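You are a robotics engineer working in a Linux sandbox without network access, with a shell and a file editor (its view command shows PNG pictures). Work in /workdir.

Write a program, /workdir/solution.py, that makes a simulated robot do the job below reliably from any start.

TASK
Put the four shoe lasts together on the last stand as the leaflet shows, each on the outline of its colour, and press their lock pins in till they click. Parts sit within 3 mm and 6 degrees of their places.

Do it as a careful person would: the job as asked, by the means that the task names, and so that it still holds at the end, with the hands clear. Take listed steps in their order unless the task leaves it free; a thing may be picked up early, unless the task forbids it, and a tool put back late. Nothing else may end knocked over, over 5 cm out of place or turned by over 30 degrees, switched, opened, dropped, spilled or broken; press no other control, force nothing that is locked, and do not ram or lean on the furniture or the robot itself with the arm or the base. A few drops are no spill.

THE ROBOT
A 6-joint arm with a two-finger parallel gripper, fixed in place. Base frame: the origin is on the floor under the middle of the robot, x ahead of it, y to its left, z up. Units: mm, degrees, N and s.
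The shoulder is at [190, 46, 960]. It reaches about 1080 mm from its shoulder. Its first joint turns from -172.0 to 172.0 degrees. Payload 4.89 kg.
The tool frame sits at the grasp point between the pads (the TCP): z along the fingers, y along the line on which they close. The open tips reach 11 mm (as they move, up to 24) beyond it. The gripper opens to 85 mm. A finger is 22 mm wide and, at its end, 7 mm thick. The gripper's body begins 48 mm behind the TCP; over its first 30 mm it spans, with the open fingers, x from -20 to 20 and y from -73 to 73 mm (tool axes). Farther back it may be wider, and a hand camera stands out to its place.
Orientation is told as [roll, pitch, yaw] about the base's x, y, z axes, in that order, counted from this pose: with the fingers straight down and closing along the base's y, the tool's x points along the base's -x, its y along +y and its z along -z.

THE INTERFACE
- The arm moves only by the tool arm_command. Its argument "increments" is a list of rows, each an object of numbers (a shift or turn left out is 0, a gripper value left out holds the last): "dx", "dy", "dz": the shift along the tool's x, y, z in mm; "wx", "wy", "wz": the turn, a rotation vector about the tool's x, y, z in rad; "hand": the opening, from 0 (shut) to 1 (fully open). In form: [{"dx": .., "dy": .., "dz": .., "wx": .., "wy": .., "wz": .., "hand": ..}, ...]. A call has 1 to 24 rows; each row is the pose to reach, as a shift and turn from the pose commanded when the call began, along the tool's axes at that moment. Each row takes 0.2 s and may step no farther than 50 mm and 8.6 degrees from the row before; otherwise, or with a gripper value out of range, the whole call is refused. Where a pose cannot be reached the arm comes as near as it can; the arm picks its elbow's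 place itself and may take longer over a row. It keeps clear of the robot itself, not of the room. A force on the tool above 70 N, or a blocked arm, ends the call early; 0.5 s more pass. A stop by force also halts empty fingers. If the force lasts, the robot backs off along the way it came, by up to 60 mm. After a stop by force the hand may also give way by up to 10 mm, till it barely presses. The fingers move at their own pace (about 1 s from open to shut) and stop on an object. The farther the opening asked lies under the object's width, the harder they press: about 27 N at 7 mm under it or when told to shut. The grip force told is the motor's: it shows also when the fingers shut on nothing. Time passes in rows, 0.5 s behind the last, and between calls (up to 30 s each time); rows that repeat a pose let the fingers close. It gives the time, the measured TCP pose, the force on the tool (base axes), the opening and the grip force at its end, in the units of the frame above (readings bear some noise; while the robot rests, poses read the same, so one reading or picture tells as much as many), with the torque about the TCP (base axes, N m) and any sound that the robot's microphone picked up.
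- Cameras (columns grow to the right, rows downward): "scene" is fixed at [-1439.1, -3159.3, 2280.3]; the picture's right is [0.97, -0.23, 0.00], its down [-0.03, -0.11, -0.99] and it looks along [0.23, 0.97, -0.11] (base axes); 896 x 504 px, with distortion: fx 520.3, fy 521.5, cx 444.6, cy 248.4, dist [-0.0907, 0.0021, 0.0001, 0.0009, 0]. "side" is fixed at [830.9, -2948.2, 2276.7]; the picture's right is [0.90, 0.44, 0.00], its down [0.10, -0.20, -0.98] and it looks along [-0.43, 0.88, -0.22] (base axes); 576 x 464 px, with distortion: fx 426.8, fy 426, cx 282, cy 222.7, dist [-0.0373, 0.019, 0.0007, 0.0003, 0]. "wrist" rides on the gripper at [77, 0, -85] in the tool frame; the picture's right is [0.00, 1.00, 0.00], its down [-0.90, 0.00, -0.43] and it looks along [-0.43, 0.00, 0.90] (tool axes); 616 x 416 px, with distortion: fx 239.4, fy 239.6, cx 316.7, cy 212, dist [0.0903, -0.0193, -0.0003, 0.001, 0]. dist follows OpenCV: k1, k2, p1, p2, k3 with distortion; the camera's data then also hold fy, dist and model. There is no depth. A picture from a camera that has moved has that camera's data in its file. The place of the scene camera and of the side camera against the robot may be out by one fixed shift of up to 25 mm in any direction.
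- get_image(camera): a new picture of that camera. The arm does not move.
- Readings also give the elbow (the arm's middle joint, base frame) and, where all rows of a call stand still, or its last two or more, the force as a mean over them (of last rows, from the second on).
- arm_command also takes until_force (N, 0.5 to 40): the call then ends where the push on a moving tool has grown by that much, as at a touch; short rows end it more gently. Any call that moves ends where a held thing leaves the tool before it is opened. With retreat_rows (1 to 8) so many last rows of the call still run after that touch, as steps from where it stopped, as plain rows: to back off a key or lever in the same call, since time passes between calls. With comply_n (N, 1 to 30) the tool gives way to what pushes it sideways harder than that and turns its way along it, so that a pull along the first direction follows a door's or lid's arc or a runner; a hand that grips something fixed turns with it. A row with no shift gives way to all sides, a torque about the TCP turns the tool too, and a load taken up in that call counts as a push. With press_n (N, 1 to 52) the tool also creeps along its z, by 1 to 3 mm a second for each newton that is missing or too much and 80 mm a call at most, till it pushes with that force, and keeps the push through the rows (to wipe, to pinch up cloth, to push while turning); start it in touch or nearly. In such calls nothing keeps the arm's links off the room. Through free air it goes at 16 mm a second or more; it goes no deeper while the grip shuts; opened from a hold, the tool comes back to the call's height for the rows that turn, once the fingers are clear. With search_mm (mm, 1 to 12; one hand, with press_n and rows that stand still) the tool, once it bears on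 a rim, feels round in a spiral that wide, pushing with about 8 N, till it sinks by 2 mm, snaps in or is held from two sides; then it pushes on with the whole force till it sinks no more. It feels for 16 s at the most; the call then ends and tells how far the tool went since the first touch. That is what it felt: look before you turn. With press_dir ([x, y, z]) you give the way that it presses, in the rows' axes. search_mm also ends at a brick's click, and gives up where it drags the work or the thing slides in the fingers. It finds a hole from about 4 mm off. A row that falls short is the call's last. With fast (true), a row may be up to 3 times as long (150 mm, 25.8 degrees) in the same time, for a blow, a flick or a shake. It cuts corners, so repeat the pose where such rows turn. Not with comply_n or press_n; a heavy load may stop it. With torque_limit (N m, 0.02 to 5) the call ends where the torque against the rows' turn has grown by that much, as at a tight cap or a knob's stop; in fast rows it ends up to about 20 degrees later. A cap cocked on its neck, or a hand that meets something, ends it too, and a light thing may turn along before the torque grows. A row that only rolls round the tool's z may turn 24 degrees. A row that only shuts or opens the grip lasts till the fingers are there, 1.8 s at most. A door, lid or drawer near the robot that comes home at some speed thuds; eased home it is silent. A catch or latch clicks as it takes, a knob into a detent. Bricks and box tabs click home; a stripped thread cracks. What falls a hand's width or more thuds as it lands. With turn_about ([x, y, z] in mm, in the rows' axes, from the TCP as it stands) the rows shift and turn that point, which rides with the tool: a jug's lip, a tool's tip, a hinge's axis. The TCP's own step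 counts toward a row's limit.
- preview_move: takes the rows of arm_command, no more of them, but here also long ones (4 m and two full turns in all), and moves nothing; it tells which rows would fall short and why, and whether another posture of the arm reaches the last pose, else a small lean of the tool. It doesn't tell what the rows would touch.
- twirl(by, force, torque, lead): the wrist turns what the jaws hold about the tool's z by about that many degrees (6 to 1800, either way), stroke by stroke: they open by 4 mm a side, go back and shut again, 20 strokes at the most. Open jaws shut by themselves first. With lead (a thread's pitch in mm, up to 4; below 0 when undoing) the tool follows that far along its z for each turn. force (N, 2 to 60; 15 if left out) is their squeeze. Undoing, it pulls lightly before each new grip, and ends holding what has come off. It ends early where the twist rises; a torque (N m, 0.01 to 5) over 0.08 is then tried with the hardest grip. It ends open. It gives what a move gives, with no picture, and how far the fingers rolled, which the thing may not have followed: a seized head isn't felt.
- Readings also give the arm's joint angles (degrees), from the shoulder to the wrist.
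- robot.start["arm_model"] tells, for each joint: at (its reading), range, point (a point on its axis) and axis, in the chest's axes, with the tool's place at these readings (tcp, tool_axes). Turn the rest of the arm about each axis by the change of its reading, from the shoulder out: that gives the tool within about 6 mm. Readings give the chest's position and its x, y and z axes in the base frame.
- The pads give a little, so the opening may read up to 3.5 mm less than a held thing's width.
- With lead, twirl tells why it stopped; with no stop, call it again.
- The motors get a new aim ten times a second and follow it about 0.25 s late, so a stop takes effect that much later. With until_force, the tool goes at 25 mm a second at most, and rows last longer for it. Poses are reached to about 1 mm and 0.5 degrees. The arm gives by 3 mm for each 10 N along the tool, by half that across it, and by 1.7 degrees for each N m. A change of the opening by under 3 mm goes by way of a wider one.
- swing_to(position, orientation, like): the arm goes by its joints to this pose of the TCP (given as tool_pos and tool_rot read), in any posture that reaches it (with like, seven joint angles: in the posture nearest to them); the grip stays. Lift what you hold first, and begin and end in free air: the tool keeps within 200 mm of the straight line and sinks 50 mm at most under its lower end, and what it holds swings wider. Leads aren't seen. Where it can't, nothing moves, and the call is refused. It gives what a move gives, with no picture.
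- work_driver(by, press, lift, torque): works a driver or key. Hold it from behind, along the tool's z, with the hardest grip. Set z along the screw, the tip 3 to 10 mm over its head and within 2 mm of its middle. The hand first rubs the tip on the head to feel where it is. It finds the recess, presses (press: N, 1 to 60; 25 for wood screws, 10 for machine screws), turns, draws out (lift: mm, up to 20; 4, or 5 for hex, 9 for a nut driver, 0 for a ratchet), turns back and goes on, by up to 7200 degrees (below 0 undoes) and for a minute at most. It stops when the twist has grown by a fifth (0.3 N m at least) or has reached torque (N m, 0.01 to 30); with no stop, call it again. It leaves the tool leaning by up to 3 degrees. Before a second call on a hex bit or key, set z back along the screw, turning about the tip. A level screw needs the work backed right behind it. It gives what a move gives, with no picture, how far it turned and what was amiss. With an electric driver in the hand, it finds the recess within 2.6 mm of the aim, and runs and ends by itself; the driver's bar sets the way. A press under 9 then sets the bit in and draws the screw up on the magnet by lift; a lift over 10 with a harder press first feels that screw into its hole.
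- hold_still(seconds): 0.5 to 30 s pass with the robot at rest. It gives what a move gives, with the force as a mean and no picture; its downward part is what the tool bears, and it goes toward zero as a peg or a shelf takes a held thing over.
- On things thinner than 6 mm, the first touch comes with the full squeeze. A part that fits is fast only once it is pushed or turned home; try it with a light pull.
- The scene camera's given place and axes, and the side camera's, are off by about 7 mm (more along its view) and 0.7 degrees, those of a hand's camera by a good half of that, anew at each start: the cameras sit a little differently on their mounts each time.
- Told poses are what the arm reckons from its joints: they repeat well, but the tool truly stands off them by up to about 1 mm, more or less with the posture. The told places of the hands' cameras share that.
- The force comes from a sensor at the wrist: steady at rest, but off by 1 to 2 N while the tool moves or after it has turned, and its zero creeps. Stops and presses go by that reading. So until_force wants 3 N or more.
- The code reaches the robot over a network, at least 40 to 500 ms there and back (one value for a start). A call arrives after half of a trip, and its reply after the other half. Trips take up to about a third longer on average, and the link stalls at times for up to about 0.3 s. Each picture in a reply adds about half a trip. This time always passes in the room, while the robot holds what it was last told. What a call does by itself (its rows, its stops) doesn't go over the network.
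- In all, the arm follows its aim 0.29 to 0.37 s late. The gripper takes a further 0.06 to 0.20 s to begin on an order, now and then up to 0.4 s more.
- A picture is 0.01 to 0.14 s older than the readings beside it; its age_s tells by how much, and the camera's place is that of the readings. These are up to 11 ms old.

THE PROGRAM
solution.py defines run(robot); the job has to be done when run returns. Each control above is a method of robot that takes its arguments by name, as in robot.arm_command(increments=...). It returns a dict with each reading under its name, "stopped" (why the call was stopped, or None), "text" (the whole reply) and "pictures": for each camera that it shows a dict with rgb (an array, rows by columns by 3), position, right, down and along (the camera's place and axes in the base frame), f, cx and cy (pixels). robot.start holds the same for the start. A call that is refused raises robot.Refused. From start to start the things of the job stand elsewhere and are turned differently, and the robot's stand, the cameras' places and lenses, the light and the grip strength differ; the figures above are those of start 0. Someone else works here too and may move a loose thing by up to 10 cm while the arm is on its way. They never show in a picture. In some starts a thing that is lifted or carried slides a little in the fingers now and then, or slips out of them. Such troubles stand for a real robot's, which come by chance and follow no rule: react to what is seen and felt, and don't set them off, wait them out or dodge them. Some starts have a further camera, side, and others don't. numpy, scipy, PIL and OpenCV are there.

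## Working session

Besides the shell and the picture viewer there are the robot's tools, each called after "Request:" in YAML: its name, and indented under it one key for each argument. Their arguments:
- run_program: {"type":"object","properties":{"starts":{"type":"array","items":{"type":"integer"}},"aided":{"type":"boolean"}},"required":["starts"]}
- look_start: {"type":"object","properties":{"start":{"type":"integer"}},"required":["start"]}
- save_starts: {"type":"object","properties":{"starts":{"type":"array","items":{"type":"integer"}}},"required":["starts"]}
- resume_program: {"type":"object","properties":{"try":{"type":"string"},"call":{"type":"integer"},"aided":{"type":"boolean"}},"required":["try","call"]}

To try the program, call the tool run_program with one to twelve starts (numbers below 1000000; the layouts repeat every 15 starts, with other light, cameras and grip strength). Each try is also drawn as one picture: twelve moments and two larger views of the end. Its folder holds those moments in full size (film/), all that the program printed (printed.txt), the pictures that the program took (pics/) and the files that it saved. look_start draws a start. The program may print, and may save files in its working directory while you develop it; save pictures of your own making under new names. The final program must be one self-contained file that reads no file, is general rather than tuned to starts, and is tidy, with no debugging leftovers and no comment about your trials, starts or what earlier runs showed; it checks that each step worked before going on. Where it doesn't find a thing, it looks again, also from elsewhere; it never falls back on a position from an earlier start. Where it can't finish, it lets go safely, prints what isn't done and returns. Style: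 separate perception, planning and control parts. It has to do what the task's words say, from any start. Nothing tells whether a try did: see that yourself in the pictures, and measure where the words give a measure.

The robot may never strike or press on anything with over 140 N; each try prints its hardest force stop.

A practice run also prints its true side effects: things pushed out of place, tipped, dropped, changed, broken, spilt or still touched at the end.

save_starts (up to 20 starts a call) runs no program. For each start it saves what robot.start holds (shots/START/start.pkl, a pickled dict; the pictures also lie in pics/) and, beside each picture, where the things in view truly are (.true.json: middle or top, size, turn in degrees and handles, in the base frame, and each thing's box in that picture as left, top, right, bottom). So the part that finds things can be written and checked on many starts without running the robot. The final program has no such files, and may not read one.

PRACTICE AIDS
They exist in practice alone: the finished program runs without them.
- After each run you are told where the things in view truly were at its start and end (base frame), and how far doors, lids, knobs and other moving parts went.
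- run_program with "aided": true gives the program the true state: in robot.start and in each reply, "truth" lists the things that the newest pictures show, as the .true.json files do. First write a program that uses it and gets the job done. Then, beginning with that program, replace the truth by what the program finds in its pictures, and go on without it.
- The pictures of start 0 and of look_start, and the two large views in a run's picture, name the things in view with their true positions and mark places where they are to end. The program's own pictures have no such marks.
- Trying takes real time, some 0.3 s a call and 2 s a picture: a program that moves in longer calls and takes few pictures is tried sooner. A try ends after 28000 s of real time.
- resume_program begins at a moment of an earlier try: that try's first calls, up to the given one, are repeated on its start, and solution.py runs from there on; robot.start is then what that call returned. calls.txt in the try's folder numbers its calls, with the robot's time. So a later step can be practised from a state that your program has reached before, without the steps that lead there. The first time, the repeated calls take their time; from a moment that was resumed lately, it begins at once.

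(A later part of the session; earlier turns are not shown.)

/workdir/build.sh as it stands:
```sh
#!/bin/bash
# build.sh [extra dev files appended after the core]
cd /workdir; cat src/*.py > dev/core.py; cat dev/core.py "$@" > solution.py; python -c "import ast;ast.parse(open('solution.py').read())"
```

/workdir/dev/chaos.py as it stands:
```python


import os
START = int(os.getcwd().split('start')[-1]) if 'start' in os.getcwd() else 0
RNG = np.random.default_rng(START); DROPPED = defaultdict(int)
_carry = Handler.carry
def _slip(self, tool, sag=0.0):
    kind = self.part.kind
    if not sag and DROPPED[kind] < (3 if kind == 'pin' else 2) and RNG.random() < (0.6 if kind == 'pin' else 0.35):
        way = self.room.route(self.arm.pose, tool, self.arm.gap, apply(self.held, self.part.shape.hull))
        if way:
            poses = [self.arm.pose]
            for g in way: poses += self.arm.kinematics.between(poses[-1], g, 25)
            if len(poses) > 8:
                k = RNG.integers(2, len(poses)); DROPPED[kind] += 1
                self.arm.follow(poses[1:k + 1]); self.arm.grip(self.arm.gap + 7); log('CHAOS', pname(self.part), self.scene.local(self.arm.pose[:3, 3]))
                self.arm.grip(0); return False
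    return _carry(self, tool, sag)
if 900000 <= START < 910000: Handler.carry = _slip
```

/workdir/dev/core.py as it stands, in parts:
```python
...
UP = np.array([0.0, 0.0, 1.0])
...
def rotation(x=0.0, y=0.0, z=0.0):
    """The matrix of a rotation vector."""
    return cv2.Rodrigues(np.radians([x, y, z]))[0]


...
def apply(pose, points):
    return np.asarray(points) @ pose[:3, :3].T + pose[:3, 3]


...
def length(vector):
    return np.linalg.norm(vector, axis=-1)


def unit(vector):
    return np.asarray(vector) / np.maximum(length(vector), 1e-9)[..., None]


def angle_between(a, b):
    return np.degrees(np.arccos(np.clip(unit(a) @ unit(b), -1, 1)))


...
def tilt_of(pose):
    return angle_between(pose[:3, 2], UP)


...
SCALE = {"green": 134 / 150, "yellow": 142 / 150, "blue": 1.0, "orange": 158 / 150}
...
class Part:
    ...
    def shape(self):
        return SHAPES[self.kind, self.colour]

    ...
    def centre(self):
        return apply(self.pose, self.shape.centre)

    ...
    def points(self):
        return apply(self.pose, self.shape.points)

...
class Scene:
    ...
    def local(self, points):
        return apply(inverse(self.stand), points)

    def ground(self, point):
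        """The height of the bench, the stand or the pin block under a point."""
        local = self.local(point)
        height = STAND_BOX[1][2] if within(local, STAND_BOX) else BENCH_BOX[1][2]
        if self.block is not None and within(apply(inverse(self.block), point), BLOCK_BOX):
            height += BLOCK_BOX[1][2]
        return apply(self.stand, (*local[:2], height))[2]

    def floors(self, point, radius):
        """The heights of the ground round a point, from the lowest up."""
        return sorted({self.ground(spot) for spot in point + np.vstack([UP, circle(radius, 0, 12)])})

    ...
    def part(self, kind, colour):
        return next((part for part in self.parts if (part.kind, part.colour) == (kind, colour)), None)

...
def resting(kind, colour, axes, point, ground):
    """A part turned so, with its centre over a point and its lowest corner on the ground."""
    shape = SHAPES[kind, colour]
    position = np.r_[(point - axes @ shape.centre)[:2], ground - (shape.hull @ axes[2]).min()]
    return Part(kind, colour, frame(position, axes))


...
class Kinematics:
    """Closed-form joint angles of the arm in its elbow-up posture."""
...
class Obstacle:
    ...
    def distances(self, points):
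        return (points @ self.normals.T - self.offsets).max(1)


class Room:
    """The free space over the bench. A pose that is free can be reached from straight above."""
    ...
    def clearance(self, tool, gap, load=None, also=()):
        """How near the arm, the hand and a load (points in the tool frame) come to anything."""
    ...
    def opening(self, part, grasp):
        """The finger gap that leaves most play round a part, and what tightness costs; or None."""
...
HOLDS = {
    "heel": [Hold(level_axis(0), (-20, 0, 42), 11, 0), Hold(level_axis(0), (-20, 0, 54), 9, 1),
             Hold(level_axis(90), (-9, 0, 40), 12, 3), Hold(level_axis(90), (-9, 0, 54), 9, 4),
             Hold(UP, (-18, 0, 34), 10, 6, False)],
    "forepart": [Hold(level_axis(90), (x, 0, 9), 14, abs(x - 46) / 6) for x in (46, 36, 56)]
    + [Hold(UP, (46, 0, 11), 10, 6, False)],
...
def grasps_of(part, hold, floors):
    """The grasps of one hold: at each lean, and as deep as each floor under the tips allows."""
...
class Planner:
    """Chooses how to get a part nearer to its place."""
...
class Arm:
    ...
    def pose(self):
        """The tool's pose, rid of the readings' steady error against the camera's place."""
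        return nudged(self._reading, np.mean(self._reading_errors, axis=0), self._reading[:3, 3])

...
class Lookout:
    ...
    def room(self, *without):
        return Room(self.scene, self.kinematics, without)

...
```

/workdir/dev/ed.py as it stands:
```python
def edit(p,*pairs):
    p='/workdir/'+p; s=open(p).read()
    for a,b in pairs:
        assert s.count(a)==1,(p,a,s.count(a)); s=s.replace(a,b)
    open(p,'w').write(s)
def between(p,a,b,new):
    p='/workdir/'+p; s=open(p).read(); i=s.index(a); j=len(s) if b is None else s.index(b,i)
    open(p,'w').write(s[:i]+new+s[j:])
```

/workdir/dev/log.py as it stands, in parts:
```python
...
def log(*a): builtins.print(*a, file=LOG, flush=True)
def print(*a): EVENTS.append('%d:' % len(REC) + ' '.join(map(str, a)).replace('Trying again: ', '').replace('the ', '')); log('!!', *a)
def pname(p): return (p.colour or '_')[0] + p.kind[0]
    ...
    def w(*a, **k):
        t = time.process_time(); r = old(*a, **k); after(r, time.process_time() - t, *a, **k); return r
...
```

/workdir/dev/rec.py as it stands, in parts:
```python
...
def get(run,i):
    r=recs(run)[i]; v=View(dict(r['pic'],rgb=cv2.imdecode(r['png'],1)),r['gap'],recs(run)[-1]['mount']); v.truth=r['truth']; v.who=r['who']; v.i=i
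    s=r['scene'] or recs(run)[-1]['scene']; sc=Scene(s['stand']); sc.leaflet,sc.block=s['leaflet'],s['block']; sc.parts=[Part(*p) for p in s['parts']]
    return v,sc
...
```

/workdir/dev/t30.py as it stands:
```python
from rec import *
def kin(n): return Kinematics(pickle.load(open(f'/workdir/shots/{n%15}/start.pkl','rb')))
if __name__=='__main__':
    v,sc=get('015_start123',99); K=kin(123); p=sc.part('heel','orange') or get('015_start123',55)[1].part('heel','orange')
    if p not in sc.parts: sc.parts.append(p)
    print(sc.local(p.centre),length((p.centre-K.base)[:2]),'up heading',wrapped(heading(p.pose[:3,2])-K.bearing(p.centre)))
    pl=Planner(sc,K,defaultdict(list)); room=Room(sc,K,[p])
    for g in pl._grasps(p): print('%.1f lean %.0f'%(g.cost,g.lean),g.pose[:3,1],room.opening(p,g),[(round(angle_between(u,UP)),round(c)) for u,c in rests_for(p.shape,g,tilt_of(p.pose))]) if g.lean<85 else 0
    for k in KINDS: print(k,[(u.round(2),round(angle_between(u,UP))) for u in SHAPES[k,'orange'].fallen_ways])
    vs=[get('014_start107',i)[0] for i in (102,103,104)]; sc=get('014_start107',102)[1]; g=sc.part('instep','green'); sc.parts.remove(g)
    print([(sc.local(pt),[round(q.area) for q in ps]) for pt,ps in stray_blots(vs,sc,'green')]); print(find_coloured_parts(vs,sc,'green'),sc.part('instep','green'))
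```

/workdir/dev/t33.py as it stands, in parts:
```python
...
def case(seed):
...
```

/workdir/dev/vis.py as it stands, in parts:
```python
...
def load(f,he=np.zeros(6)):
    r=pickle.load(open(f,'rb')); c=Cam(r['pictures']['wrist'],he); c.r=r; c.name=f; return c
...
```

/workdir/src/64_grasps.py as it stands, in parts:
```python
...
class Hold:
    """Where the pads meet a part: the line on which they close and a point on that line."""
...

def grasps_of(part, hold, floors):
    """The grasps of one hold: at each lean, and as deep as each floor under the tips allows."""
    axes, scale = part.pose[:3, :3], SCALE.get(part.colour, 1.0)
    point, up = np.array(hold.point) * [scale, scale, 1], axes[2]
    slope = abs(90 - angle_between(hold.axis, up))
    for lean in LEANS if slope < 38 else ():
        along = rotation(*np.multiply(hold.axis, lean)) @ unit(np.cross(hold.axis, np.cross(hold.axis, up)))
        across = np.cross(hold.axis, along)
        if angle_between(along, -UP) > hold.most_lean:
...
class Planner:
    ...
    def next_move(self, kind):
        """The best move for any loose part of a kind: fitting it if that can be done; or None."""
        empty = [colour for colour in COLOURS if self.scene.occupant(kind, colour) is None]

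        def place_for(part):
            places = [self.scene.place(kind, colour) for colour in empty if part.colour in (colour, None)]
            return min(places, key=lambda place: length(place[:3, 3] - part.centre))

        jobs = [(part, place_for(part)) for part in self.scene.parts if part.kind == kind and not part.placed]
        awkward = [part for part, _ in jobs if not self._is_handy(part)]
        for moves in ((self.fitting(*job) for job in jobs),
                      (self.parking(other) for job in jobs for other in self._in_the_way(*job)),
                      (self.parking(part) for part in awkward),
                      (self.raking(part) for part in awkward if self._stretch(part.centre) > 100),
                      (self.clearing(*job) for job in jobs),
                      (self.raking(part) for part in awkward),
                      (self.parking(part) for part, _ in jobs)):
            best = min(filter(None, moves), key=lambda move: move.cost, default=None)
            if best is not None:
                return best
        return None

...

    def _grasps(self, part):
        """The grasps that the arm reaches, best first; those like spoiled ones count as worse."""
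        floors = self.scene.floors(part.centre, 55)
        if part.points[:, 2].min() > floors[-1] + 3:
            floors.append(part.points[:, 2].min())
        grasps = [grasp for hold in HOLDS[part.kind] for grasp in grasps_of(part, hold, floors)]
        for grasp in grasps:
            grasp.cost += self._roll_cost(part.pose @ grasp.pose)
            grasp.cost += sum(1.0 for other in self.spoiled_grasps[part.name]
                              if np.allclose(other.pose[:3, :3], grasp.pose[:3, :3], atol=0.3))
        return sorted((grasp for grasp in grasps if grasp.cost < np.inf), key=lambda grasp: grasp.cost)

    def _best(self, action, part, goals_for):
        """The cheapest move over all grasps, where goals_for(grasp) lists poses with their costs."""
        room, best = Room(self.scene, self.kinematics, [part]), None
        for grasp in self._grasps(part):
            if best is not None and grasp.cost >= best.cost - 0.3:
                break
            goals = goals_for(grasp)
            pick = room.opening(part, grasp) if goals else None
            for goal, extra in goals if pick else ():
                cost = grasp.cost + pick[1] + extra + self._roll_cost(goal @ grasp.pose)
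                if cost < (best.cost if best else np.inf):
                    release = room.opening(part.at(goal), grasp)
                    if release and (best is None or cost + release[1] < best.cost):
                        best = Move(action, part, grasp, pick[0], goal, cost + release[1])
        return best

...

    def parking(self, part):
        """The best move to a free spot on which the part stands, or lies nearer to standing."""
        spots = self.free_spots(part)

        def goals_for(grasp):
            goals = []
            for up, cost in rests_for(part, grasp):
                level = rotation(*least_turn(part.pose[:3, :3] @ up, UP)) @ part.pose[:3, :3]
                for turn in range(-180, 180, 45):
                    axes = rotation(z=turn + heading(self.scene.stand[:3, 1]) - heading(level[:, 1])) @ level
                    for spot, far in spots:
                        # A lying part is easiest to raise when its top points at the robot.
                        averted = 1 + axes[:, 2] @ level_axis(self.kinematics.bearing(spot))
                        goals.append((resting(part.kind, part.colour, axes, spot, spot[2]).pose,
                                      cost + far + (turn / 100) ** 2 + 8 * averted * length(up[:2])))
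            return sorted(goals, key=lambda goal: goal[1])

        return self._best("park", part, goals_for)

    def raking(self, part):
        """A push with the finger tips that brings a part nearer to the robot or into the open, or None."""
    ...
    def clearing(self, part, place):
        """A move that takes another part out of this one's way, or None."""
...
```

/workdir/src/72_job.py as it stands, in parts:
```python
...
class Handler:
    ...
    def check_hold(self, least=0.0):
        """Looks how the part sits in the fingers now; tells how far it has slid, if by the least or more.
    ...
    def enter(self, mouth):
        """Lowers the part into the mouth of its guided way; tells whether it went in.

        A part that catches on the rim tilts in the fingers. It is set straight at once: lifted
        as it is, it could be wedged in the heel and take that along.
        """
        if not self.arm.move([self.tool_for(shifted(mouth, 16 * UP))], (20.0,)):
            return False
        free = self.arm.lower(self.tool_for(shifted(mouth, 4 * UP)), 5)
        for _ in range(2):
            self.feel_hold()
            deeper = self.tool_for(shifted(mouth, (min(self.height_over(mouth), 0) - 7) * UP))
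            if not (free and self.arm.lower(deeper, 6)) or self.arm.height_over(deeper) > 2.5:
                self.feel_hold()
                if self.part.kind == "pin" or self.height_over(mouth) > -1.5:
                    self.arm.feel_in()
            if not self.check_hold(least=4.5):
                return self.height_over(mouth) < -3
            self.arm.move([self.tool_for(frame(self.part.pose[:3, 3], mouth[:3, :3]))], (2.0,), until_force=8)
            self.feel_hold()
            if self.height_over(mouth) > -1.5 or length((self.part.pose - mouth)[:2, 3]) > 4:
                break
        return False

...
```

View /workdir/m.png

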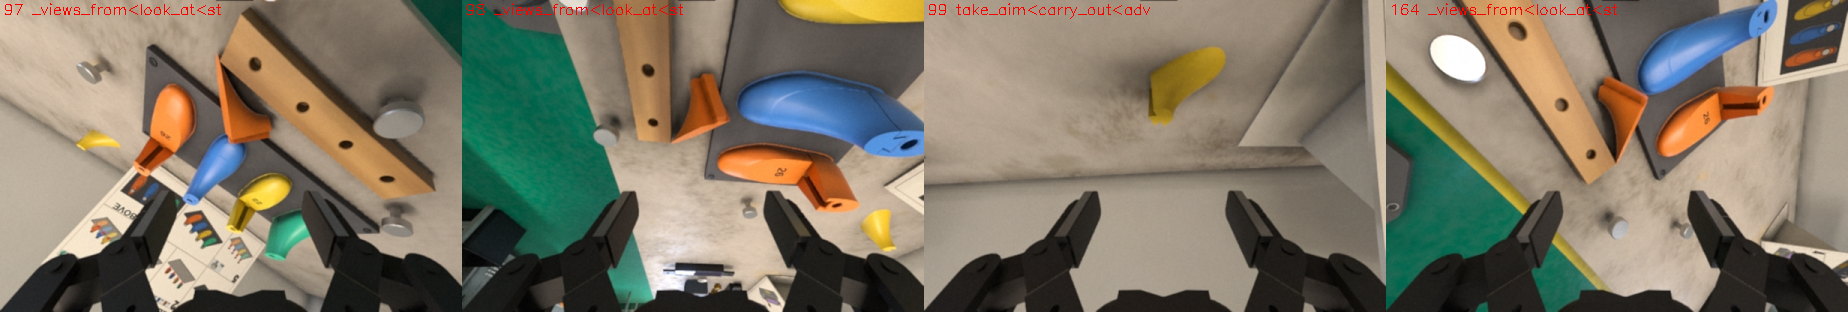

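```bash
cd /workdir/dev; export OMP_NUM_THREADS=1; cat t33.py; cat > t40.py <<'E'
from rec import *
st=pickle.load(open(sorted(glob.glob('/workdir/shots/*/start.pkl'))[0],'rb')); kin=Kinematics(st)
v,sc=get('028_start900053',165); v2,sc=get('028_start900053',164)
p=sc.part('instep','orange'); print('up',p.pose[2,:3].round(2).tolist(),sc.local(p.centre),'z',sc.local(p.points)[:,2].min(),sc.local(p.points)[:,2].max(),[w.round(2).tolist() for w in p.shape.fallen_ways])
pl=Planner(sc,kin,defaultdict(list)); room=Room(sc,kin,[p]); print(np.array(sc.floors(p.centre,55))-sc.stand[2,3])
for h in HOLDS['instep']:
    gs=list(grasps_of(p,h,sc.floors(p.centre,55)))
    print(np.round(h.axis,2).tolist(),h.point,'slope %.0f'%abs(90-angle_between(h.axis,p.pose[2,:3])),len(gs),sorted([round(room.clearance(p.pose@g.pose,g.width),1) for g in gs])[::-1][:3], sum(room.opening(p,g) is not None for g in gs))
E
python t40.py
```

```text
from t30 import *
import t15
def case(seed):
    rng=np.random.default_rng(seed); sc,K=t15.scene_of(seed%15); si=rng.integers(4) if seed<1000 else 3; kind=STAGES[si]
    for p in sc.parts:
        if STAGES.index(p.kind)<si: p.pose,p.placed,p.home=sc.place(p.kind,p.colour),True,True
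    ps=[p for p in sc.parts if p.kind==kind]; rng.shuffle(ps); cols=list(COLOURS); rng.shuffle(cols)
    for p,c in zip(ps[1:],cols[1:]): p.pose,p.placed,p.home=sc.place(kind,p.colour or c),True,True
    p=ps[0]; a,b=p.centre,sc.place(kind,p.colour or cols[0])[:3,3]; room=Room(sc,K,[p])
    for _ in range(300):
        spot=a+(b-a)*rng.random()**2+np.r_[rng.normal(0,30,2),0]
        ways=[UP]+p.shape.fallen_ways; up=p.shape.settled(unit(rng.normal(size=3)))
        q=resting(kind,p.colour,rotation(z=rng.uniform(0,360))@rotation(*least_turn(up,UP)),spot,sc.ground(spot))
        if min(o.distances(apply(q.pose,q.shape.skin[::5])+UP*.5).min() for o in room.obstacles)>0 and within(sc.local(q.centre),BENCH_BOX): break
    if seed>=1000:
        free=lambda q:min(o.distances(apply(q.pose,q.shape.skin[::5])+UP*.5).min() for o in room.obstacles)>0
        d=level_axis(rng.uniform(0,360))
        for _ in range(70):
            if not free(q.at(shifted(q.pose,d))): break
            q.pose=shifted(q.pose,d)
        else: return None
    p.pose=q.pose; return sc,K,p
if __name__=='__main__':
  for seed in range(*map(int,sys.argv[1:3])):
    if case(seed) is None: continue
    sc,K,p=case(seed); pl=Planner(sc,K,defaultdict(list)); out='%d %s %s t%d r%d:'%(seed,pname(p),sc.local(p.centre).round(),tilt_of(p.pose),length((p.centre-K.base)[:2])); t=time.time()
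    for it in range(7):
        m=pl.next_move(p.kind)
        if not m: out+=' STUCK'; break
        out+=' '+m.action+('' if m.part is p else '-'+pname(m.part)); m.part.pose=m.goal
        if m.action=='fit': break
        if m.action=='park':
            q=m.part; up=q.shape.settled(q.pose[2,:3]); q.pose=resting(q.kind,q.colour,rotation(*least_turn(q.pose[:3,:3]@up,UP))@q.pose[:3,:3],q.centre,sc.ground(q.centre)).pose
    else: out+=' LOOP'
    print(out,'%.0fs'%(time.time()-t),flush=True)
up [-0.43, 0.64, -0.63] [142.5  66.8   8.8] z -12.975596014819416 40.37558482817076 [[-0.03, -0.97, -0.25], [0.87, 0.49, -0.0], [0.87, -0.48, 0.0], [-0.04, 0.96, -0.26], [1.0, -0.0, 0.0]]
[-12.   0.   6.]
[0.0, 1.0, 0.0] (19, 0, 7) slope 40 0 [] 0
[0.0, 1.0, 0.0] (13, 0, 9) slope 40 0 [] 0
[0.0, 1.0, 0.0] (29, 0, 6) slope 40 0 [] 0
[0.0, 1.0, 0.0] (6, 0, 24) slope 40 0 [] 0
[0.0, 0.0, 1.0] (4, 0, 23) slope 39 0 [] 0
[0.59, -0.81, 0.0] (3, 0, 41) slope 51 0 [] 0
[0.89, -0.45, 0.0] (3, 0, 41) slope 43 0 [] 0
[1.0, 0.0, 0.0] (3, 0, 41) slope 26 0 [] 0
[0.89, 0.45, 0.0] (3, 0, 41) slope 5 0 [] 0
[0.59, 0.81, 0.0] (3, 0, 41) slope 15 0 [] 0
```

```bash
cd /workdir; export OMP_NUM_THREADS=1; python - <<'E'
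exec(open('dev/ed.py').read())
edit('src/64_grasps.py',
('''def grasps_of(part, hold, floors):''','''def makeshift_holds(part):
    """Holds from all sides across the middle of a part, for one that is wedged at an odd tilt."""
    scale = SCALE.get(part.colour, 1.0)
    point = part.shape.centre / [scale, scale, 1]
    return [Hold(part.pose[:3, :3].T @ rotation(z=turn) @ rotation(y=slope)[:, 0], point, 10, 0, False)
            for turn in range(0, 180, 15) for slope in (0, 15, -15, 30, -30)]


def grasps_of(part, hold, floors):'''),
('''                      (self.clearing(*job) for job in jobs),
                      (self.raking(part) for part in awkward),
''','''                      (self.clearing(*job) for job in jobs),
                      (self.raking(part) for part in awkward),
                      (self.parking(part, makeshift_holds(part)) for part in awkward),
'''),
("def _grasps(self, part):","def _grasps(self, part, holds):"),
("for hold in HOLDS[part.kind] for grasp in grasps_of","for hold in holds for grasp in grasps_of"),
("def _best(self, action, part, goals_for):","def _best(self, action, part, goals_for, holds=None):"),
("for grasp in self._grasps(part):","for grasp in self._grasps(part, holds or HOLDS[part.kind]):"),
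("def parking(self, part):","def parking(self, part, holds=None):"),
('return self._best("park", part, goals_for)','return self._best("park", part, goals_for, holds)'))
E
./build.sh dev/log.py dev/chaos.py; cd dev; cat >> t40.py <<'E'
t=time.time(); m=pl.next_move('instep'); print(time.time()-t)
print(m.action,m.cost,m.grasp.cost,m.grasp.width,m.gap,m.grasp.lean,m.grasp.pose[:3,1].round(2).tolist(),(p.pose@m.grasp.pose)[:3,2].round(2).tolist(),tilt_of(m.goal))
E
python t40.py | tail -2; cat resume.py; grep -n "get_image" ../runs/028_start900053/calls.txt | sed -n 131,133p
```

```text
8.10715389251709
park 27.499207055950556 6.202352853414181 56.23668592535207 85.0 111.11559921781657 [-0.58, 0.0, 0.81] [0.17, -0.25, -0.95] 105.15032029026366


import glob, os
_begin = Lookout.begin
def _resume(self):
    t = self.arm.robot.start['t']
    if t < 1: return _begin(self)
    st = os.getcwd().split('start')[-1]
    for f in sorted(glob.glob(f'/workdir/runs/*_start{st}/rec.pk')):
        for r in pickle.load(open(f, 'rb')):
            if r['scene'] and abs(r['t'] - t) < 1.5 and length((r['pose'] - self.arm.pose)[:3, 3]) < 3:
                s = r['scene']; self.scene = sc = Scene(s['stand']); sc.leaflet, sc.block = s['leaflet'], s['block']; sc.parts = [Part(*p) for p in s['parts']]
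                self.arm.mount_error = r['mount']; self.arm.look(); return
    raise CannotFinish('no record')
Lookout.begin = _resume
435:435 880.2 s get_image
437:437 885.7 s get_image
439:439 890.3 s get_image
```

```bash
cd /workdir; ./build.sh dev/log.py dev/resume.py; cd dev; cat > t41.py <<'E'
from t33 import *
# wedged poses: any tilt, leaning over something
def wedged(seed):
    sc,K,p=case(seed); rng=np.random.default_rng(seed); room=Room(sc,K,[p]); a=p.centre
    for _ in range(3000):
        spot=apply(sc.stand,(rng.uniform(-110,230),rng.uniform(-250,250),0))
        q=resting(p.kind,p.colour,Rotation.random(random_state=rng.integers(1e9)).as_matrix(),spot,sc.ground(spot))
        d=min(o.distances(apply(q.pose,q.shape.skin[::9])+UP*.5).min() for o in room.obstacles)
        if d<=0 or q.centre[2]-sc.ground(spot)>{'pin':19}.get(p.kind,27): continue
        lean=q.centre-q.points[q.points[:,2].argmin()]; lean=unit(lean*[1,1,0])
        if min(o.distances(apply(q.pose,q.shape.skin[::9])+UP*.5+4*lean).min() for o in room.obstacles)<0: p.pose=q.pose; return sc,K,p
for seed in range(*map(int,sys.argv[1:3])):
    sc,K,p=wedged(seed); pl=Planner(sc,K,defaultdict(list)); out='%d %s %s t%d r%d:'%(seed,pname(p),sc.local(p.centre).round(),tilt_of(p.pose),length((p.centre-K.base)[:2])); t=time.time()
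    import core; used=[]; old=core.makeshift_holds; core.makeshift_holds=lambda q:(used.append(1),old(q))[1]
    for it in range(7):
        m=pl.next_move(p.kind)
        if not m: out+=' STUCK'; break
        out+=' '+m.action+('' if m.part is p else '-'+pname(m.part))+'*'*len(used); m.part.pose=m.goal
        if m.part is p: break
    core.makeshift_holds=old
    print(out,'%.0fs'%(time.time()-t),flush=True)
E
export OMP_NUM_THREADS=1; (python t41.py 0 120 > t41.out 2>&1 &) 
```

```text
(no output)
```

Request:
resume_program:
  try: "028_start900053"
  call: 435
  aided: true

```text
start 900053: the program ran to its end; ended at 1562 s after 320 calls; force stops 0; side effects: none; picture: runs/029_start900053/film.png
truly, at the start (base frame, mm): green last heel middle [789.0, 507.0, 774.0], turned -47.0 degrees; green last forepart middle [889.0, -87.0, 751.0], turned -89.0 degrees; green instep block middle [895.0, 275.0, 763.0], turned 112.0 degrees; yellow last heel middle [667.0, -280.0, 774.0], turned -128.0 degrees; yellow last forepart middle [695.0, 296.0, 751.0], turned 104.0 degrees; yellow instep block middle [1001.0, -320.0, 763.0], turned 112.0 degrees; blue last heel middle [698.0, 198.0, 774.0], turned 171.0 degrees; blue last forepart middle [683.0, -422.0, 751.0], turned -147.0 degrees; blue instep block middle [808.0, 350.0, 763.0], turned 103.0 degrees; orange last heel middle [587.0, -236.0, 774.0], turned -22.0 degrees; orange last forepart middle [541.0, 202.0, 751.0], turned -170.0 degrees; orange instep block middle [799.0, -372.0, 763.0], turned -67.0 degrees; lock pin middle [528.0, -14.0, 755.0], turned 111.0 degrees; lock pin middle [518.0, -135.0, 755.0], turned -22.0 degrees; lock pin middle [730.0, -286.0, 755.0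], turned 128.0 degrees; lock pin middle [601.0, 114.0, 755.0], turned -168.0 degrees
truly, at the end (base frame, mm): green last heel middle [785.0, 97.0, 786.0], turned -179.0 degrees; green last forepart middle [721.0, 97.0, 763.0], turned 180.0 degrees; green instep block middle [736.0, 97.0, 797.0], turned -179.0 degrees; yellow last heel middle [786.0, 9.0, 786.0], turned -180.0 degrees; yellow last forepart middle [718.0, 9.0, 763.0], turned 180.0 degrees; yellow instep block middle [733.0, 9.0, 797.0], turned -180.0 degrees; blue last heel middle [788.0, -79.0, 786.0], turned 180.0 degrees; blue last forepart middle [717.0, -78.0, 763.0], turned 179.0 degrees; blue instep block middle [733.0, -79.0, 797.0], turned 180.0 degrees; orange last heel middle [789.0, -167.0, 786.0], turned -179.0 degrees; orange last forepart middle [713.0, -168.0, 763.0], turned -180.0 degrees; orange instep block middle [730.0, -167.0, 797.0], turned -180.0 degrees; lock pin middle [782.0, 9.0, 815.0], turned 110.0 degrees; lock pin middle [782.0, -79.0, 815.0], turned -81.0 degrees; lock pin middle [782.0, -167.0, 815.0], turned -8.0 degrees; lock pin middle [782.0, 97.0, 815.0], turned -168.0 degrees
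placed 16 clicks 4 looks 63 t 1561.6 cpu 31 | 6:grip on orange instep is|47:lock pin slipped out of|63:Done: four lasts are to
```

```bash
cd /workdir/dev; python ev.py 900053; wc -l t41.out; grep -c '\*' t41.out; grep STUCK t41.out; tail -2 t41.out
```

```text
3:U16 oi/128 3:PARK oi(143,67,9 t129 l111) lose oi[0,3,0 t133/129] "not as planned." 11:U16 oi/131 11:PARK oi(142,64,10 t131 l146) lose oi[2,-1,22 t132/131] 20:U16 oi/102 
20:PARK oi(140,-310,8 t103 l90) slid lose oi[0,-1,22 t89/90] 29:U16 oi/89 29:PARK oi(136,-373,16 t90 l36) 33:FIT oi 41:U16 
41:FIT _p(162,-148,10 t0 l0) press _p -0.5 43:FIT _p(236,-21,10 t0 l0) press _p -0.3 45:FIT _p(215,180,10 t0 l0) lose _p[-132,-28,-79 t0/0] "of the fingers." 52:U16 _p/68 
52:FIT _p(120,298,10 t0 l0) press _p -0.6 54:FIT _p(147,169,0 t69 l49) press _p -0.5 59:U16 59:SQUARE gf(41,-131,10 t0 l0) 
59:SQUARE gi(16,-132,37 t0 l0) 59:SQUARE yf(43,-43,10 t0 l0) 59:SQUARE yi(17,-44,37 t0 l0) 59:SQUARE bf(46,45,10 t0 l0) 59:SQUARE bi(19,44,37 t0 l0) 
59:SQUARE of(48,133,10 t0 l0) 59:SQUARE oi(20,132,37 t0 l0) 62:U16 "pins have clicked." 
120 t41.out
1
118 yf [ 45. -38.  22.] t139 r710: rake 1s
119 of [ -98. -149.   13.] t15 r751: fit 0s
```

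```bash
cd /workdir/dev; python ev.py 900052 | sed 's/"of the fingers."//g; s/[0-9]*:SQUARE [a-z]*([^)]*) //g'; grep -h -o "F \[[^]]*\]" ../runs/02[789]*/log.txt | tr -d 'F[]' | awk '{f=sqrt($1*$1+$2*$2+$3*$3); if(f>m)m=f} END{print "max force",m}'
```

```text
14:U16 14:FIT gh 19:FIT bh DROP@-37,-224,141 lose bh[2,25,-100 t0/0]  27:U16 bh/90 27:FIT oh DROP@-9,156,78 slid None lose oh[72,-453,-12 t0/0] "in the fingers." 33:U16 bh/90 
33:FIT oh 38:FIT yh slid 43:PARK bh(-128,-229,6 t90 l80) lose bh[1,0,22 t26/26] 49:U16 49:FIT bh 57:U16 57:FIT of DROP@143,-33,73 lose of[-33,167,-63 t0/0]  lose _p[-46,4,-7 t0/0] 68:U16 _p/179 of/3 
68:FIT gf 73:FIT bf 78:FIT of(142,-38,14 t3 l3) DROP@126,47,80 lose of[-16,86,-54 t4/2]  86:U16 _p/179 of/154 
86:FIT yf 91:PARK _p(160,52,-4 t180 l126) "pin has shifted." 92:PARK _p(163,54,-4 t180 l142) lose _p[5,-348,-1 t180/180] 99:U16 of/154 _p/179 
99:PARK of(140,16,6 t154 l124) lose of[-2,1,22 t70/70] 105:U16 _p/179 105:FIT of slid lose oh[-12,0,5 t10/0] 119:U16 _p/179 oh/151 lose of[-9,0,-24 t5/0] 125:U15 _p/179 oh/151 128:U15 _p/179 oh/151 131:U15 _p/179 oh/151 134:U15 _p/179 oh/151 137:U15 _p/179 oh/151 141:U15 _p/179 oh/151 144:U15 _p/179 oh/151 147:U15 _p/179 oh/151 156:U15 _p/179 oh/151 
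156:PARK oh(85,132,-7 t151 l152) lose oh[101,2,50 t11/151] "not as planned." 167:U16 _p/179 of/5 oh/5 167:PARK of(58,129,16 t6 l6) 
171:FIT oh(-19,130,26 t6 l2) lose oh[2,-1,5 t0/6] "as it was." 175:U16 _p/179 press oh -0.5 178:U16 _p/179 178:FIT of lose of[3,85,0 t0/0] "not as planned." 183:U16 _p/179 
183:FIT of slid 191:U16 _p/179 191:FIT bi DROP@63,-50,105 lose bi[82,400,-92 t0/0]  199:U16 _p/179 bi/104 
199:FIT gi 204:FIT oi 209:PARK yi(-121,435,3 t0 l20) 213:FIT yi 218:PARK bi(156,-154,6 t104 l90) slid lose bi[0,0,24 t34/36] 227:U16 _p/179 bi/109 
227:PARK bi(145,-395,6 t109 l90) slid lose bi[0,1,23 t35/36] 233:U16 _p/179 233:FIT bi DROP@92,-144,96 lose bi[-33,291,-84 t0/1]  241:U16 _p/179 bi/101 
241:PARK bi(53,-234,7 t101 l90) slid lose bi[0,-1,23 t89/90] 250:U16 _p/179 bi/89 250:PARK bi(57,-358,15 t90 l44) 254:FIT bi 262:U16 _p/179 
262:FIT _p(-104,-76,10 t0 l0) DROP@-105,-76,134 lose _p[0,1,-101 t0/0]  269:U16 _p/179 _p/179 269:FIT _p(-67,261,10 t0 l0) DROP@-51,222,87 lose _p[16,-38,-53 t0/0]  276:U16 _p/179 _p/179 
276:FIT _p(-52,222,10 t0 l0) DROP@-25,154,134 lose _p[28,-69,-101 t0/0]  283:U16 _p/179 _p/179 _p/179 283:FIT _p(163,323,10 t0 l0) press _p -0.5 
285:PARK _p(168,-293,-4 t180 l134) lose _p[-7,-1,2 t180/90] 292:U16 _p/179 _p/179 _p/89 292:FIT _p(169,-292,0 t90 l36) press _p -0.3 
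294:PARK _p(-47,213,-4 t180 l126) lose _p[128,86,2 t180/90] 301:U16 _p/179 _p/89 301:FIT _p(88,298,0 t90 l44) press _p -0.3 
303:PARK _p(-144,-97,-4 t180 l134) lose _p[37,-166,62 t0/90] 310:U16 _p/90 310:FIT _p(25,-293,0 t90 l44) press _p -0.5 315:U16 

318:U16 "pins have clicked." 
max force 16.0891
```

```bash
cd /workdir/dev; export OMP_NUM_THREADS=1; awk '/LOOK 105 /{p=1} /LOOK 112 /{p=0} p' ../runs/028_start900052/log.txt | cut -c1-190 | sed 's/<carry_out<advance//; s/  */ /g' | head -40; python rec.py raw 028_start900052 108 109 110 111
```

```text
 LOOK 105 _views_from<look_at<follow_leads<recover
UPDATE 0.4s 16 gi gf* yi yf* bf* bi oi _p _p _p gh* yh* oh* bh* _p/179 of []
MOVE fit of [ 15.6 -245.1 -1.5] tilt 0 cost 0.9 lean 0 width 55.5 gap 70 axis [0. 1. 0.] tip [48.5 0.2 2. ]
 travel t714 [ 14.5 -245.1 95.3] short [ 0.7 -0.2 0.3 -0.1 -0.3 0. ] F [-0.8 -0.1 -0.5] gap 84.8 0.1 
 LOOK 106 take_aim
 refit take_aim of score 0.98 [ 0. 0.1 -0. -0. -0. -0.2] TRUE-me [ 0.9 0.1 -0.1] yaw 0 tilt 0/0
 grip<come_down t715 [ 14.6 -245.1 95.3] short [-0.1 -0. 0. 0. 0. 0. ] F [-0.8 -0.1 -0.7] gap 70.8 0.1 
 come_down t718 [ 15.5 -245. 54.6] short [-0.4 -0.4 -0.4 -0.1 0.3 0.2] F [ 0.2 0.6 -0.4] gap 70.8 0.0 
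 come_down t720 [ 14.8 -245.3 16.2] short [ 0.3 -0.1 0.2 -0.1 -0.2 -0.3] F [-0.4 -0.4 0.1] gap 70.8 0.1 
 lower<come_down<carry_out t722 [ 15.7 -245.4 9.9] short [-0.6 -0. -0.1 0.3 -0.2 0.2] F [ 0.5 0. -0.2] gap 70.8 0.0 
 grip<grip<fit<carry_out t724 [ 15.6 -245.4 10.2] short [0.1 0. 0.3 0. 0. 0. ] F [ 0.6 0.5 -0.2] gap 54.8 22.2 
 LOOK 107 grip<fit
 refit grip<fit of score 0.99 [-0.4 -0.2 -0.3 -0.4 -0.2 0.2] TRUE-me [0.3 0.4 0.3] yaw 0 tilt 0/0
 carry<_slip<carry_over t736 [109.4 131.7 110.6] short [-0.2 0.4 0.1 -0.1 0.1 0. ] F [-5.8 3.7 -3.4] gap 54.8 22.2 
 LOOK 108 check_hold<carry_over<fit<carry_out
 refit in_hand<check_hold<carry_over of score 0.97 [-0.1 0. 0.2 -0. 0.3 0. ] TRUE-me [ 1. 0.4 -0.7] yaw -0 tilt 1/0
 enter<fit<carry_out t738 [ 49.9 131.9 106.2] short [ 0.6 0.3 -0.3 -0.1 0.1 0. ] F [-6.1 3.1 -3.3] gap 54.8 22.6 
 lower<enter<fit t740 [ 51. 132. 95.2] short [-0.5 0.2 0.7 -0.1 0.1 0. ] F [ 0. 0.2 -0.6] gap 54.8 23.0 
 lower<enter<fit t742 [ 50.4 132.4 83.2] short [ 0.1 -0.2 -0.3 0.3 -0.1 0. ] F [-0.2 0. 0. ] gap 54.8 22.7 
 LOOK 109 check_hold<enter<fit<carry_out
 refit in_hand<check_hold<enter of score 0.54 [ 0.1 0. -0. 0. -0.3 0. ] TRUE-me [0.6 0.6 0.2] yaw 0 tilt 2/1
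!! slid of [ 0. -0. 0.9 0.2 -2.4 0.1] TRUE-me [ 0.6 0.7 -0.6] yaw -0 tilt 2/3
 lower<set_down<fit t745 [ 52.6 133. 52.4] short [-2.1 -1. 32.4 0.3 0.6 0.1] F [-5.8 1.2 2. ] gap 54.8 22.8 row 9: the force on the tool changed 
 grip<release<fit<carry_out t747 [ 53.7 133.3 52.6] short [-1.1 -0.3 0.2 -0. 0.1 -0. ] F [-0.1 0.4 -0.4] gap 69.6 0.0 
 withdraw<release<fit t749 [ 51.1 131.9 131.6] short [ 2.6 1.4 -1. -0. -0.9 -0.5] F [ 0.2 0.3 -0.6] gap 69.6 0.1 
 LOOK 110 fit
 travel<_views_from<look_at t751 [ 10.7 131.1 172. ] short [-1. 0.8 0.3 -0.1 0. 0.5] F [-0.3 0.3 -0.7] gap 85.2 0.1 
 LOOK 111 _views_from<look_at<verify<fit
 travel<_views_from<look_at t754 [ 77.7 119.7 135.9] short [ 0.6 -0.1 0.3 -0.1 0.1 -0.3] F [1.1 0.2 0.5] gap 85.2 0.0 
```

View /workdir/m.png

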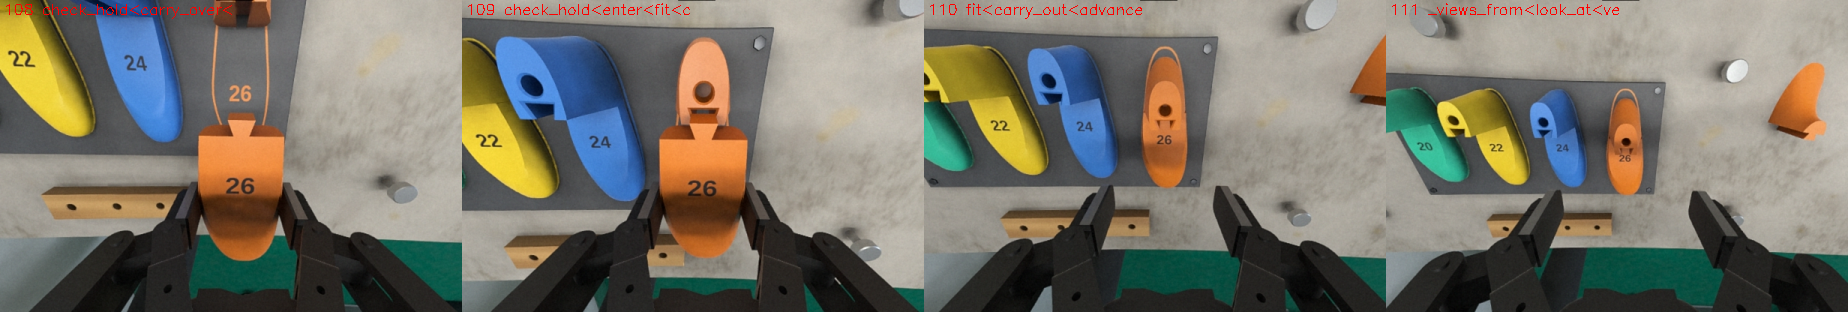

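```bash
cd /workdir/dev; cat > jams.py <<'E'
import glob,re,sys,numpy as np
n=0
for f in sorted(glob.glob('/workdir/runs/*/log.txt')):
    run=f.split('/')[-2]
    if int(run[:3])<int(sys.argv[1]): continue
    L=open(f).read().splitlines(); cur=None; note=''; ent=False
    for l in L:
        if l.startswith('MOVE'): cur=l.split()[2]; note=''; act=l.split()[1]; lean=re.search(r'lean (\d+)',l)[1]
        if 'LOOK' in l: ent='enter' in l
        if ent and l.startswith('!! slid'): note=re.sub(r'\s+',' ',l[10:])
        if 'set_down<fit' in l and cur!='_p':
            n+=1; sh=[float(x) for x in re.findall(r'-?[\d.]+',re.search(r'short \[.*?\]',l)[0])]
            if sh[2]>4.5 or note: print(run[:3],run[9:],cur,'l'+lean,'short',sh[2],note)
print(n)
E
python jams.py 15; sed -n '/^def in_hand/,/^def is_gone/p' ../src/48_track.py
```

```text
015 107 yf l0 short 12.6 
015 107 gi l0 short 1.8  [ -2.9 0.2 -2. 0.1 -14. 0.5] TRUE-me [ 0.8 -1.1 -0.4] yaw 1 tilt 18/15
015 107 yh l30 short 1.7  [ 1.6 0.1 -4.7 -0.8 -1.4 0.3] TRUE-me [-1.5 -1.4 -0.3] yaw -0 tilt 2/2
015 121 gi l0 short 2.9  [-0.2 0.1 -1.5 -1.4 0.6 -0.5] TRUE-me [ 0.3 0.1 -0.1] yaw 1 tilt 2/1
015 121 bi l0 short 2.8  [-0.9 0.3 0.5 0.4 -2.6 0.6] TRUE-me [ 1. -0.4 0. ] yaw 0 tilt 4/3
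015 122 yh l0 short 2.3  [-0.3 -1.9 -1.6 10.5 0.5 0.1] TRUE-me [0.3 0.7 2.7] yaw -0 tilt 1/10
015 122 bi l0 short 7.6 
015 123 gh l0 short 2.2  [-0. 0.3 -1.3 0. 3. -0.5] TRUE-me [-0.3 -0.1 0.5] yaw 1 tilt 5/4
015 126 gi l0 short 2.4  [ 2.2 -0.6 -1.3 -1.1 6.9 -2. ] TRUE-me [-3.6 -0.2 -1.3] yaw 2 tilt 0/7
016 900017 of l0 short 2.6  [ 0.2 0.1 1. -0.4 -0.7 -0.1] TRUE-me [ 0. 0.2 -0.8] yaw 0 tilt 1/1
016 900017 gi l0 short 2.0  [-0.8 0.2 -1.1 0. -4.1 0. ] TRUE-me [ 0.1 -0.1 0.3] yaw -0 tilt 5/4
016 900026 bi l10 short 2.6  [-1.4 -0.1 0.9 0.3 -8. 0.1] TRUE-me [-0.5 0.1 -0.9] yaw -1 tilt 9/8
018 131 yi l10 short 2.9  [ -2.8 0.1 1. -0.5 -10.7 -0.4] TRUE-me [ 0.2 -0.8 -0.4] yaw -0 tilt 12/11
018 133 bf l0 short 3.1  [-0.2 0. 1.7 0.2 -5.4 0. ] TRUE-me [-0.7 -0.9 -0.3] yaw -0 tilt 6/5
019 910001 bf l0 short 3.2  [-0.2 -0.1 1. 0.2 -6.3 0.2] TRUE-me [-0.3 0.8 -0.4] yaw -0 tilt 6/6
019 910001 bi l10 short 2.5  [ -2. -0.1 0.6 0.3 -10.3 -0. ] TRUE-me [ 0.2 0.9 -1. ] yaw -0 tilt 11/11
025 920001 yf l10 short 2.7  [-0.6 0.1 2.1 -0.1 -4.6 -0.1] TRUE-me [ 0.4 0.8 -0.7] yaw 0 tilt 5/5
025 920001 of l10 short 2.6  [-0.1 0.1 1.4 0.2 -5.9 0.2] TRUE-me [-0. -0.4 -0.2] yaw -0 tilt 6/6
025 920001 bi l10 short 2.6  [-1.1 -0. -0.8 -0.1 -4.3 -0.1] TRUE-me [ 1.2 -0.2 -0.8] yaw -0 tilt 5/4
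025 920006 yf l0 short 4.9  [-0.3 0.1 1.4 -1.5 -8.1 0.1] TRUE-me [ 0.2 1. -1. ] yaw -0 tilt 9/8
025 920006 bf l0 short 27.1 
027 311 oi l0 short 3.7  [-0.8 0.7 -0.6 -2.2 0.6 0.1] TRUE-me [ 0.5 0.2 -0.2] yaw -0 tilt 3/2
027 315 bh l0 short 2.4  [ 0.3 0.4 -0.5 -1. 1.3 -0.9] TRUE-me [ 1. -0.9 0.8] yaw 1 tilt 2/1
027 315 bi l0 short 4.9  [-1. -0.2 -2.6 0.1 0.3 0.2] TRUE-me [ 1.6 0.4 -0.2] yaw 0 tilt 1/0
028 900050 yi l30 short 2.5  [ 1.6 0.2 -4.5 -0. -7.9 -0.2] TRUE-me [ 0. -0.2 0. ] yaw -0 tilt 10/8
028 900052 yh l30 short 2.7  [ 0.5 1. -0.1 3.3 -0.8 -0.9] TRUE-me [ 0.5 -0.6 -0.2] yaw 1 tilt 0/3
028 900052 of l0 short 32.4  [ 0. -0. 0.9 0.2 -2.4 0.1] TRUE-me [ 0.6 0.7 -0.6] yaw -0 tilt 2/3
028 900052 of l0 short 2.1  [ 0.2 0.1 0.9 0.1 -1.2 -0.1] TRUE-me [0.7 0.4 0. ] yaw -0 tilt 1/1
028 900055 bf l6 short 1.6  [-0.7 -0.1 0.5 0.1 -8.6 0.2] TRUE-me [-0.2 -0.5 0.8] yaw -0 tilt 7/9
028 900055 oi l5 short 2.2  [ 0.2 0.1 1.1 0.1 -1.1 0. ] TRUE-me [-0.4 -0.7 -1.1] yaw 0 tilt 1/1
509
def in_hand(view, part, scene, others):
    """A held part as it is, if the view agrees; else as it has slid; else None."""
    axes, hidden = view.tool[:3, :3], out_of_sight(view, part, scene, others)
    steady = refit([view], part, scene, others, HELD_FAST, axes)
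    if steady[1] > 0.88:
        return part
    near = grown(view.silhouette(part), 8)

    def flaws(fit):
        seen, score = fit
        lacking, surplus = misfit(view, seen, hidden)
        return (lacking.sum() + (surplus & near).sum()) / 80 + part.offset(seen.pose) / 4 - 10 * score

    pads = apply(view.tool, (0, 0, finger_reach(view.gap) - 5))
    guesses = [part.at(nudged(part.pose, np.r_[-sunk * UP, turn * axes[:, 1]], pads))
               for sunk in (0, 6) for turn in (0, -7, 7, -15, 15, -28, 28)]
    slid = min((refit([view], guess, scene, others, SLIDING, axes) for guess in guesses), key=flaws)
    if flaws(slid) < flaws(steady) - 1 and slid[1] > 0.55:
        return slid[0]
    return part if flaws(steady) < 5 else None


def surplus_share(view, part, scene):
    """How much stray colour lies round a fitted instep, against its own area.

    An instep stands on a part of its own colour, so that it lacks none when it is askew.
    """
    if part.kind != "instep" or not part.placed:
        return 0.0
    shape = view.silhouette(part)
    stray = stray_colour(view, scene, part.colour)[0] & ~paint(view, scene, part.colour) & ~grown(shape, 2)
    return (~grown(~stray, 1) & grown(shape, 15)).sum() / shape.sum()


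def is_gone(views, part, scene):
```

```bash
cd /workdir; python - <<'E'
exec(open('dev/ed.py').read())
edit('src/72_job.py',("if not self.check_hold(least=4.5):","if not self.check_hold(least=2.0 if self.part.kind == \"forepart\" else 4.5):"))
E
./build.sh; python dev/unused.py; cp solution.py dev/final_v2.py; md5sum solution.py
```

```text
unused arg rim_likeness _
unused run 2555
longest 118 lines 2563
330927d0193748c816a0b3a02037c335  solution.py
```

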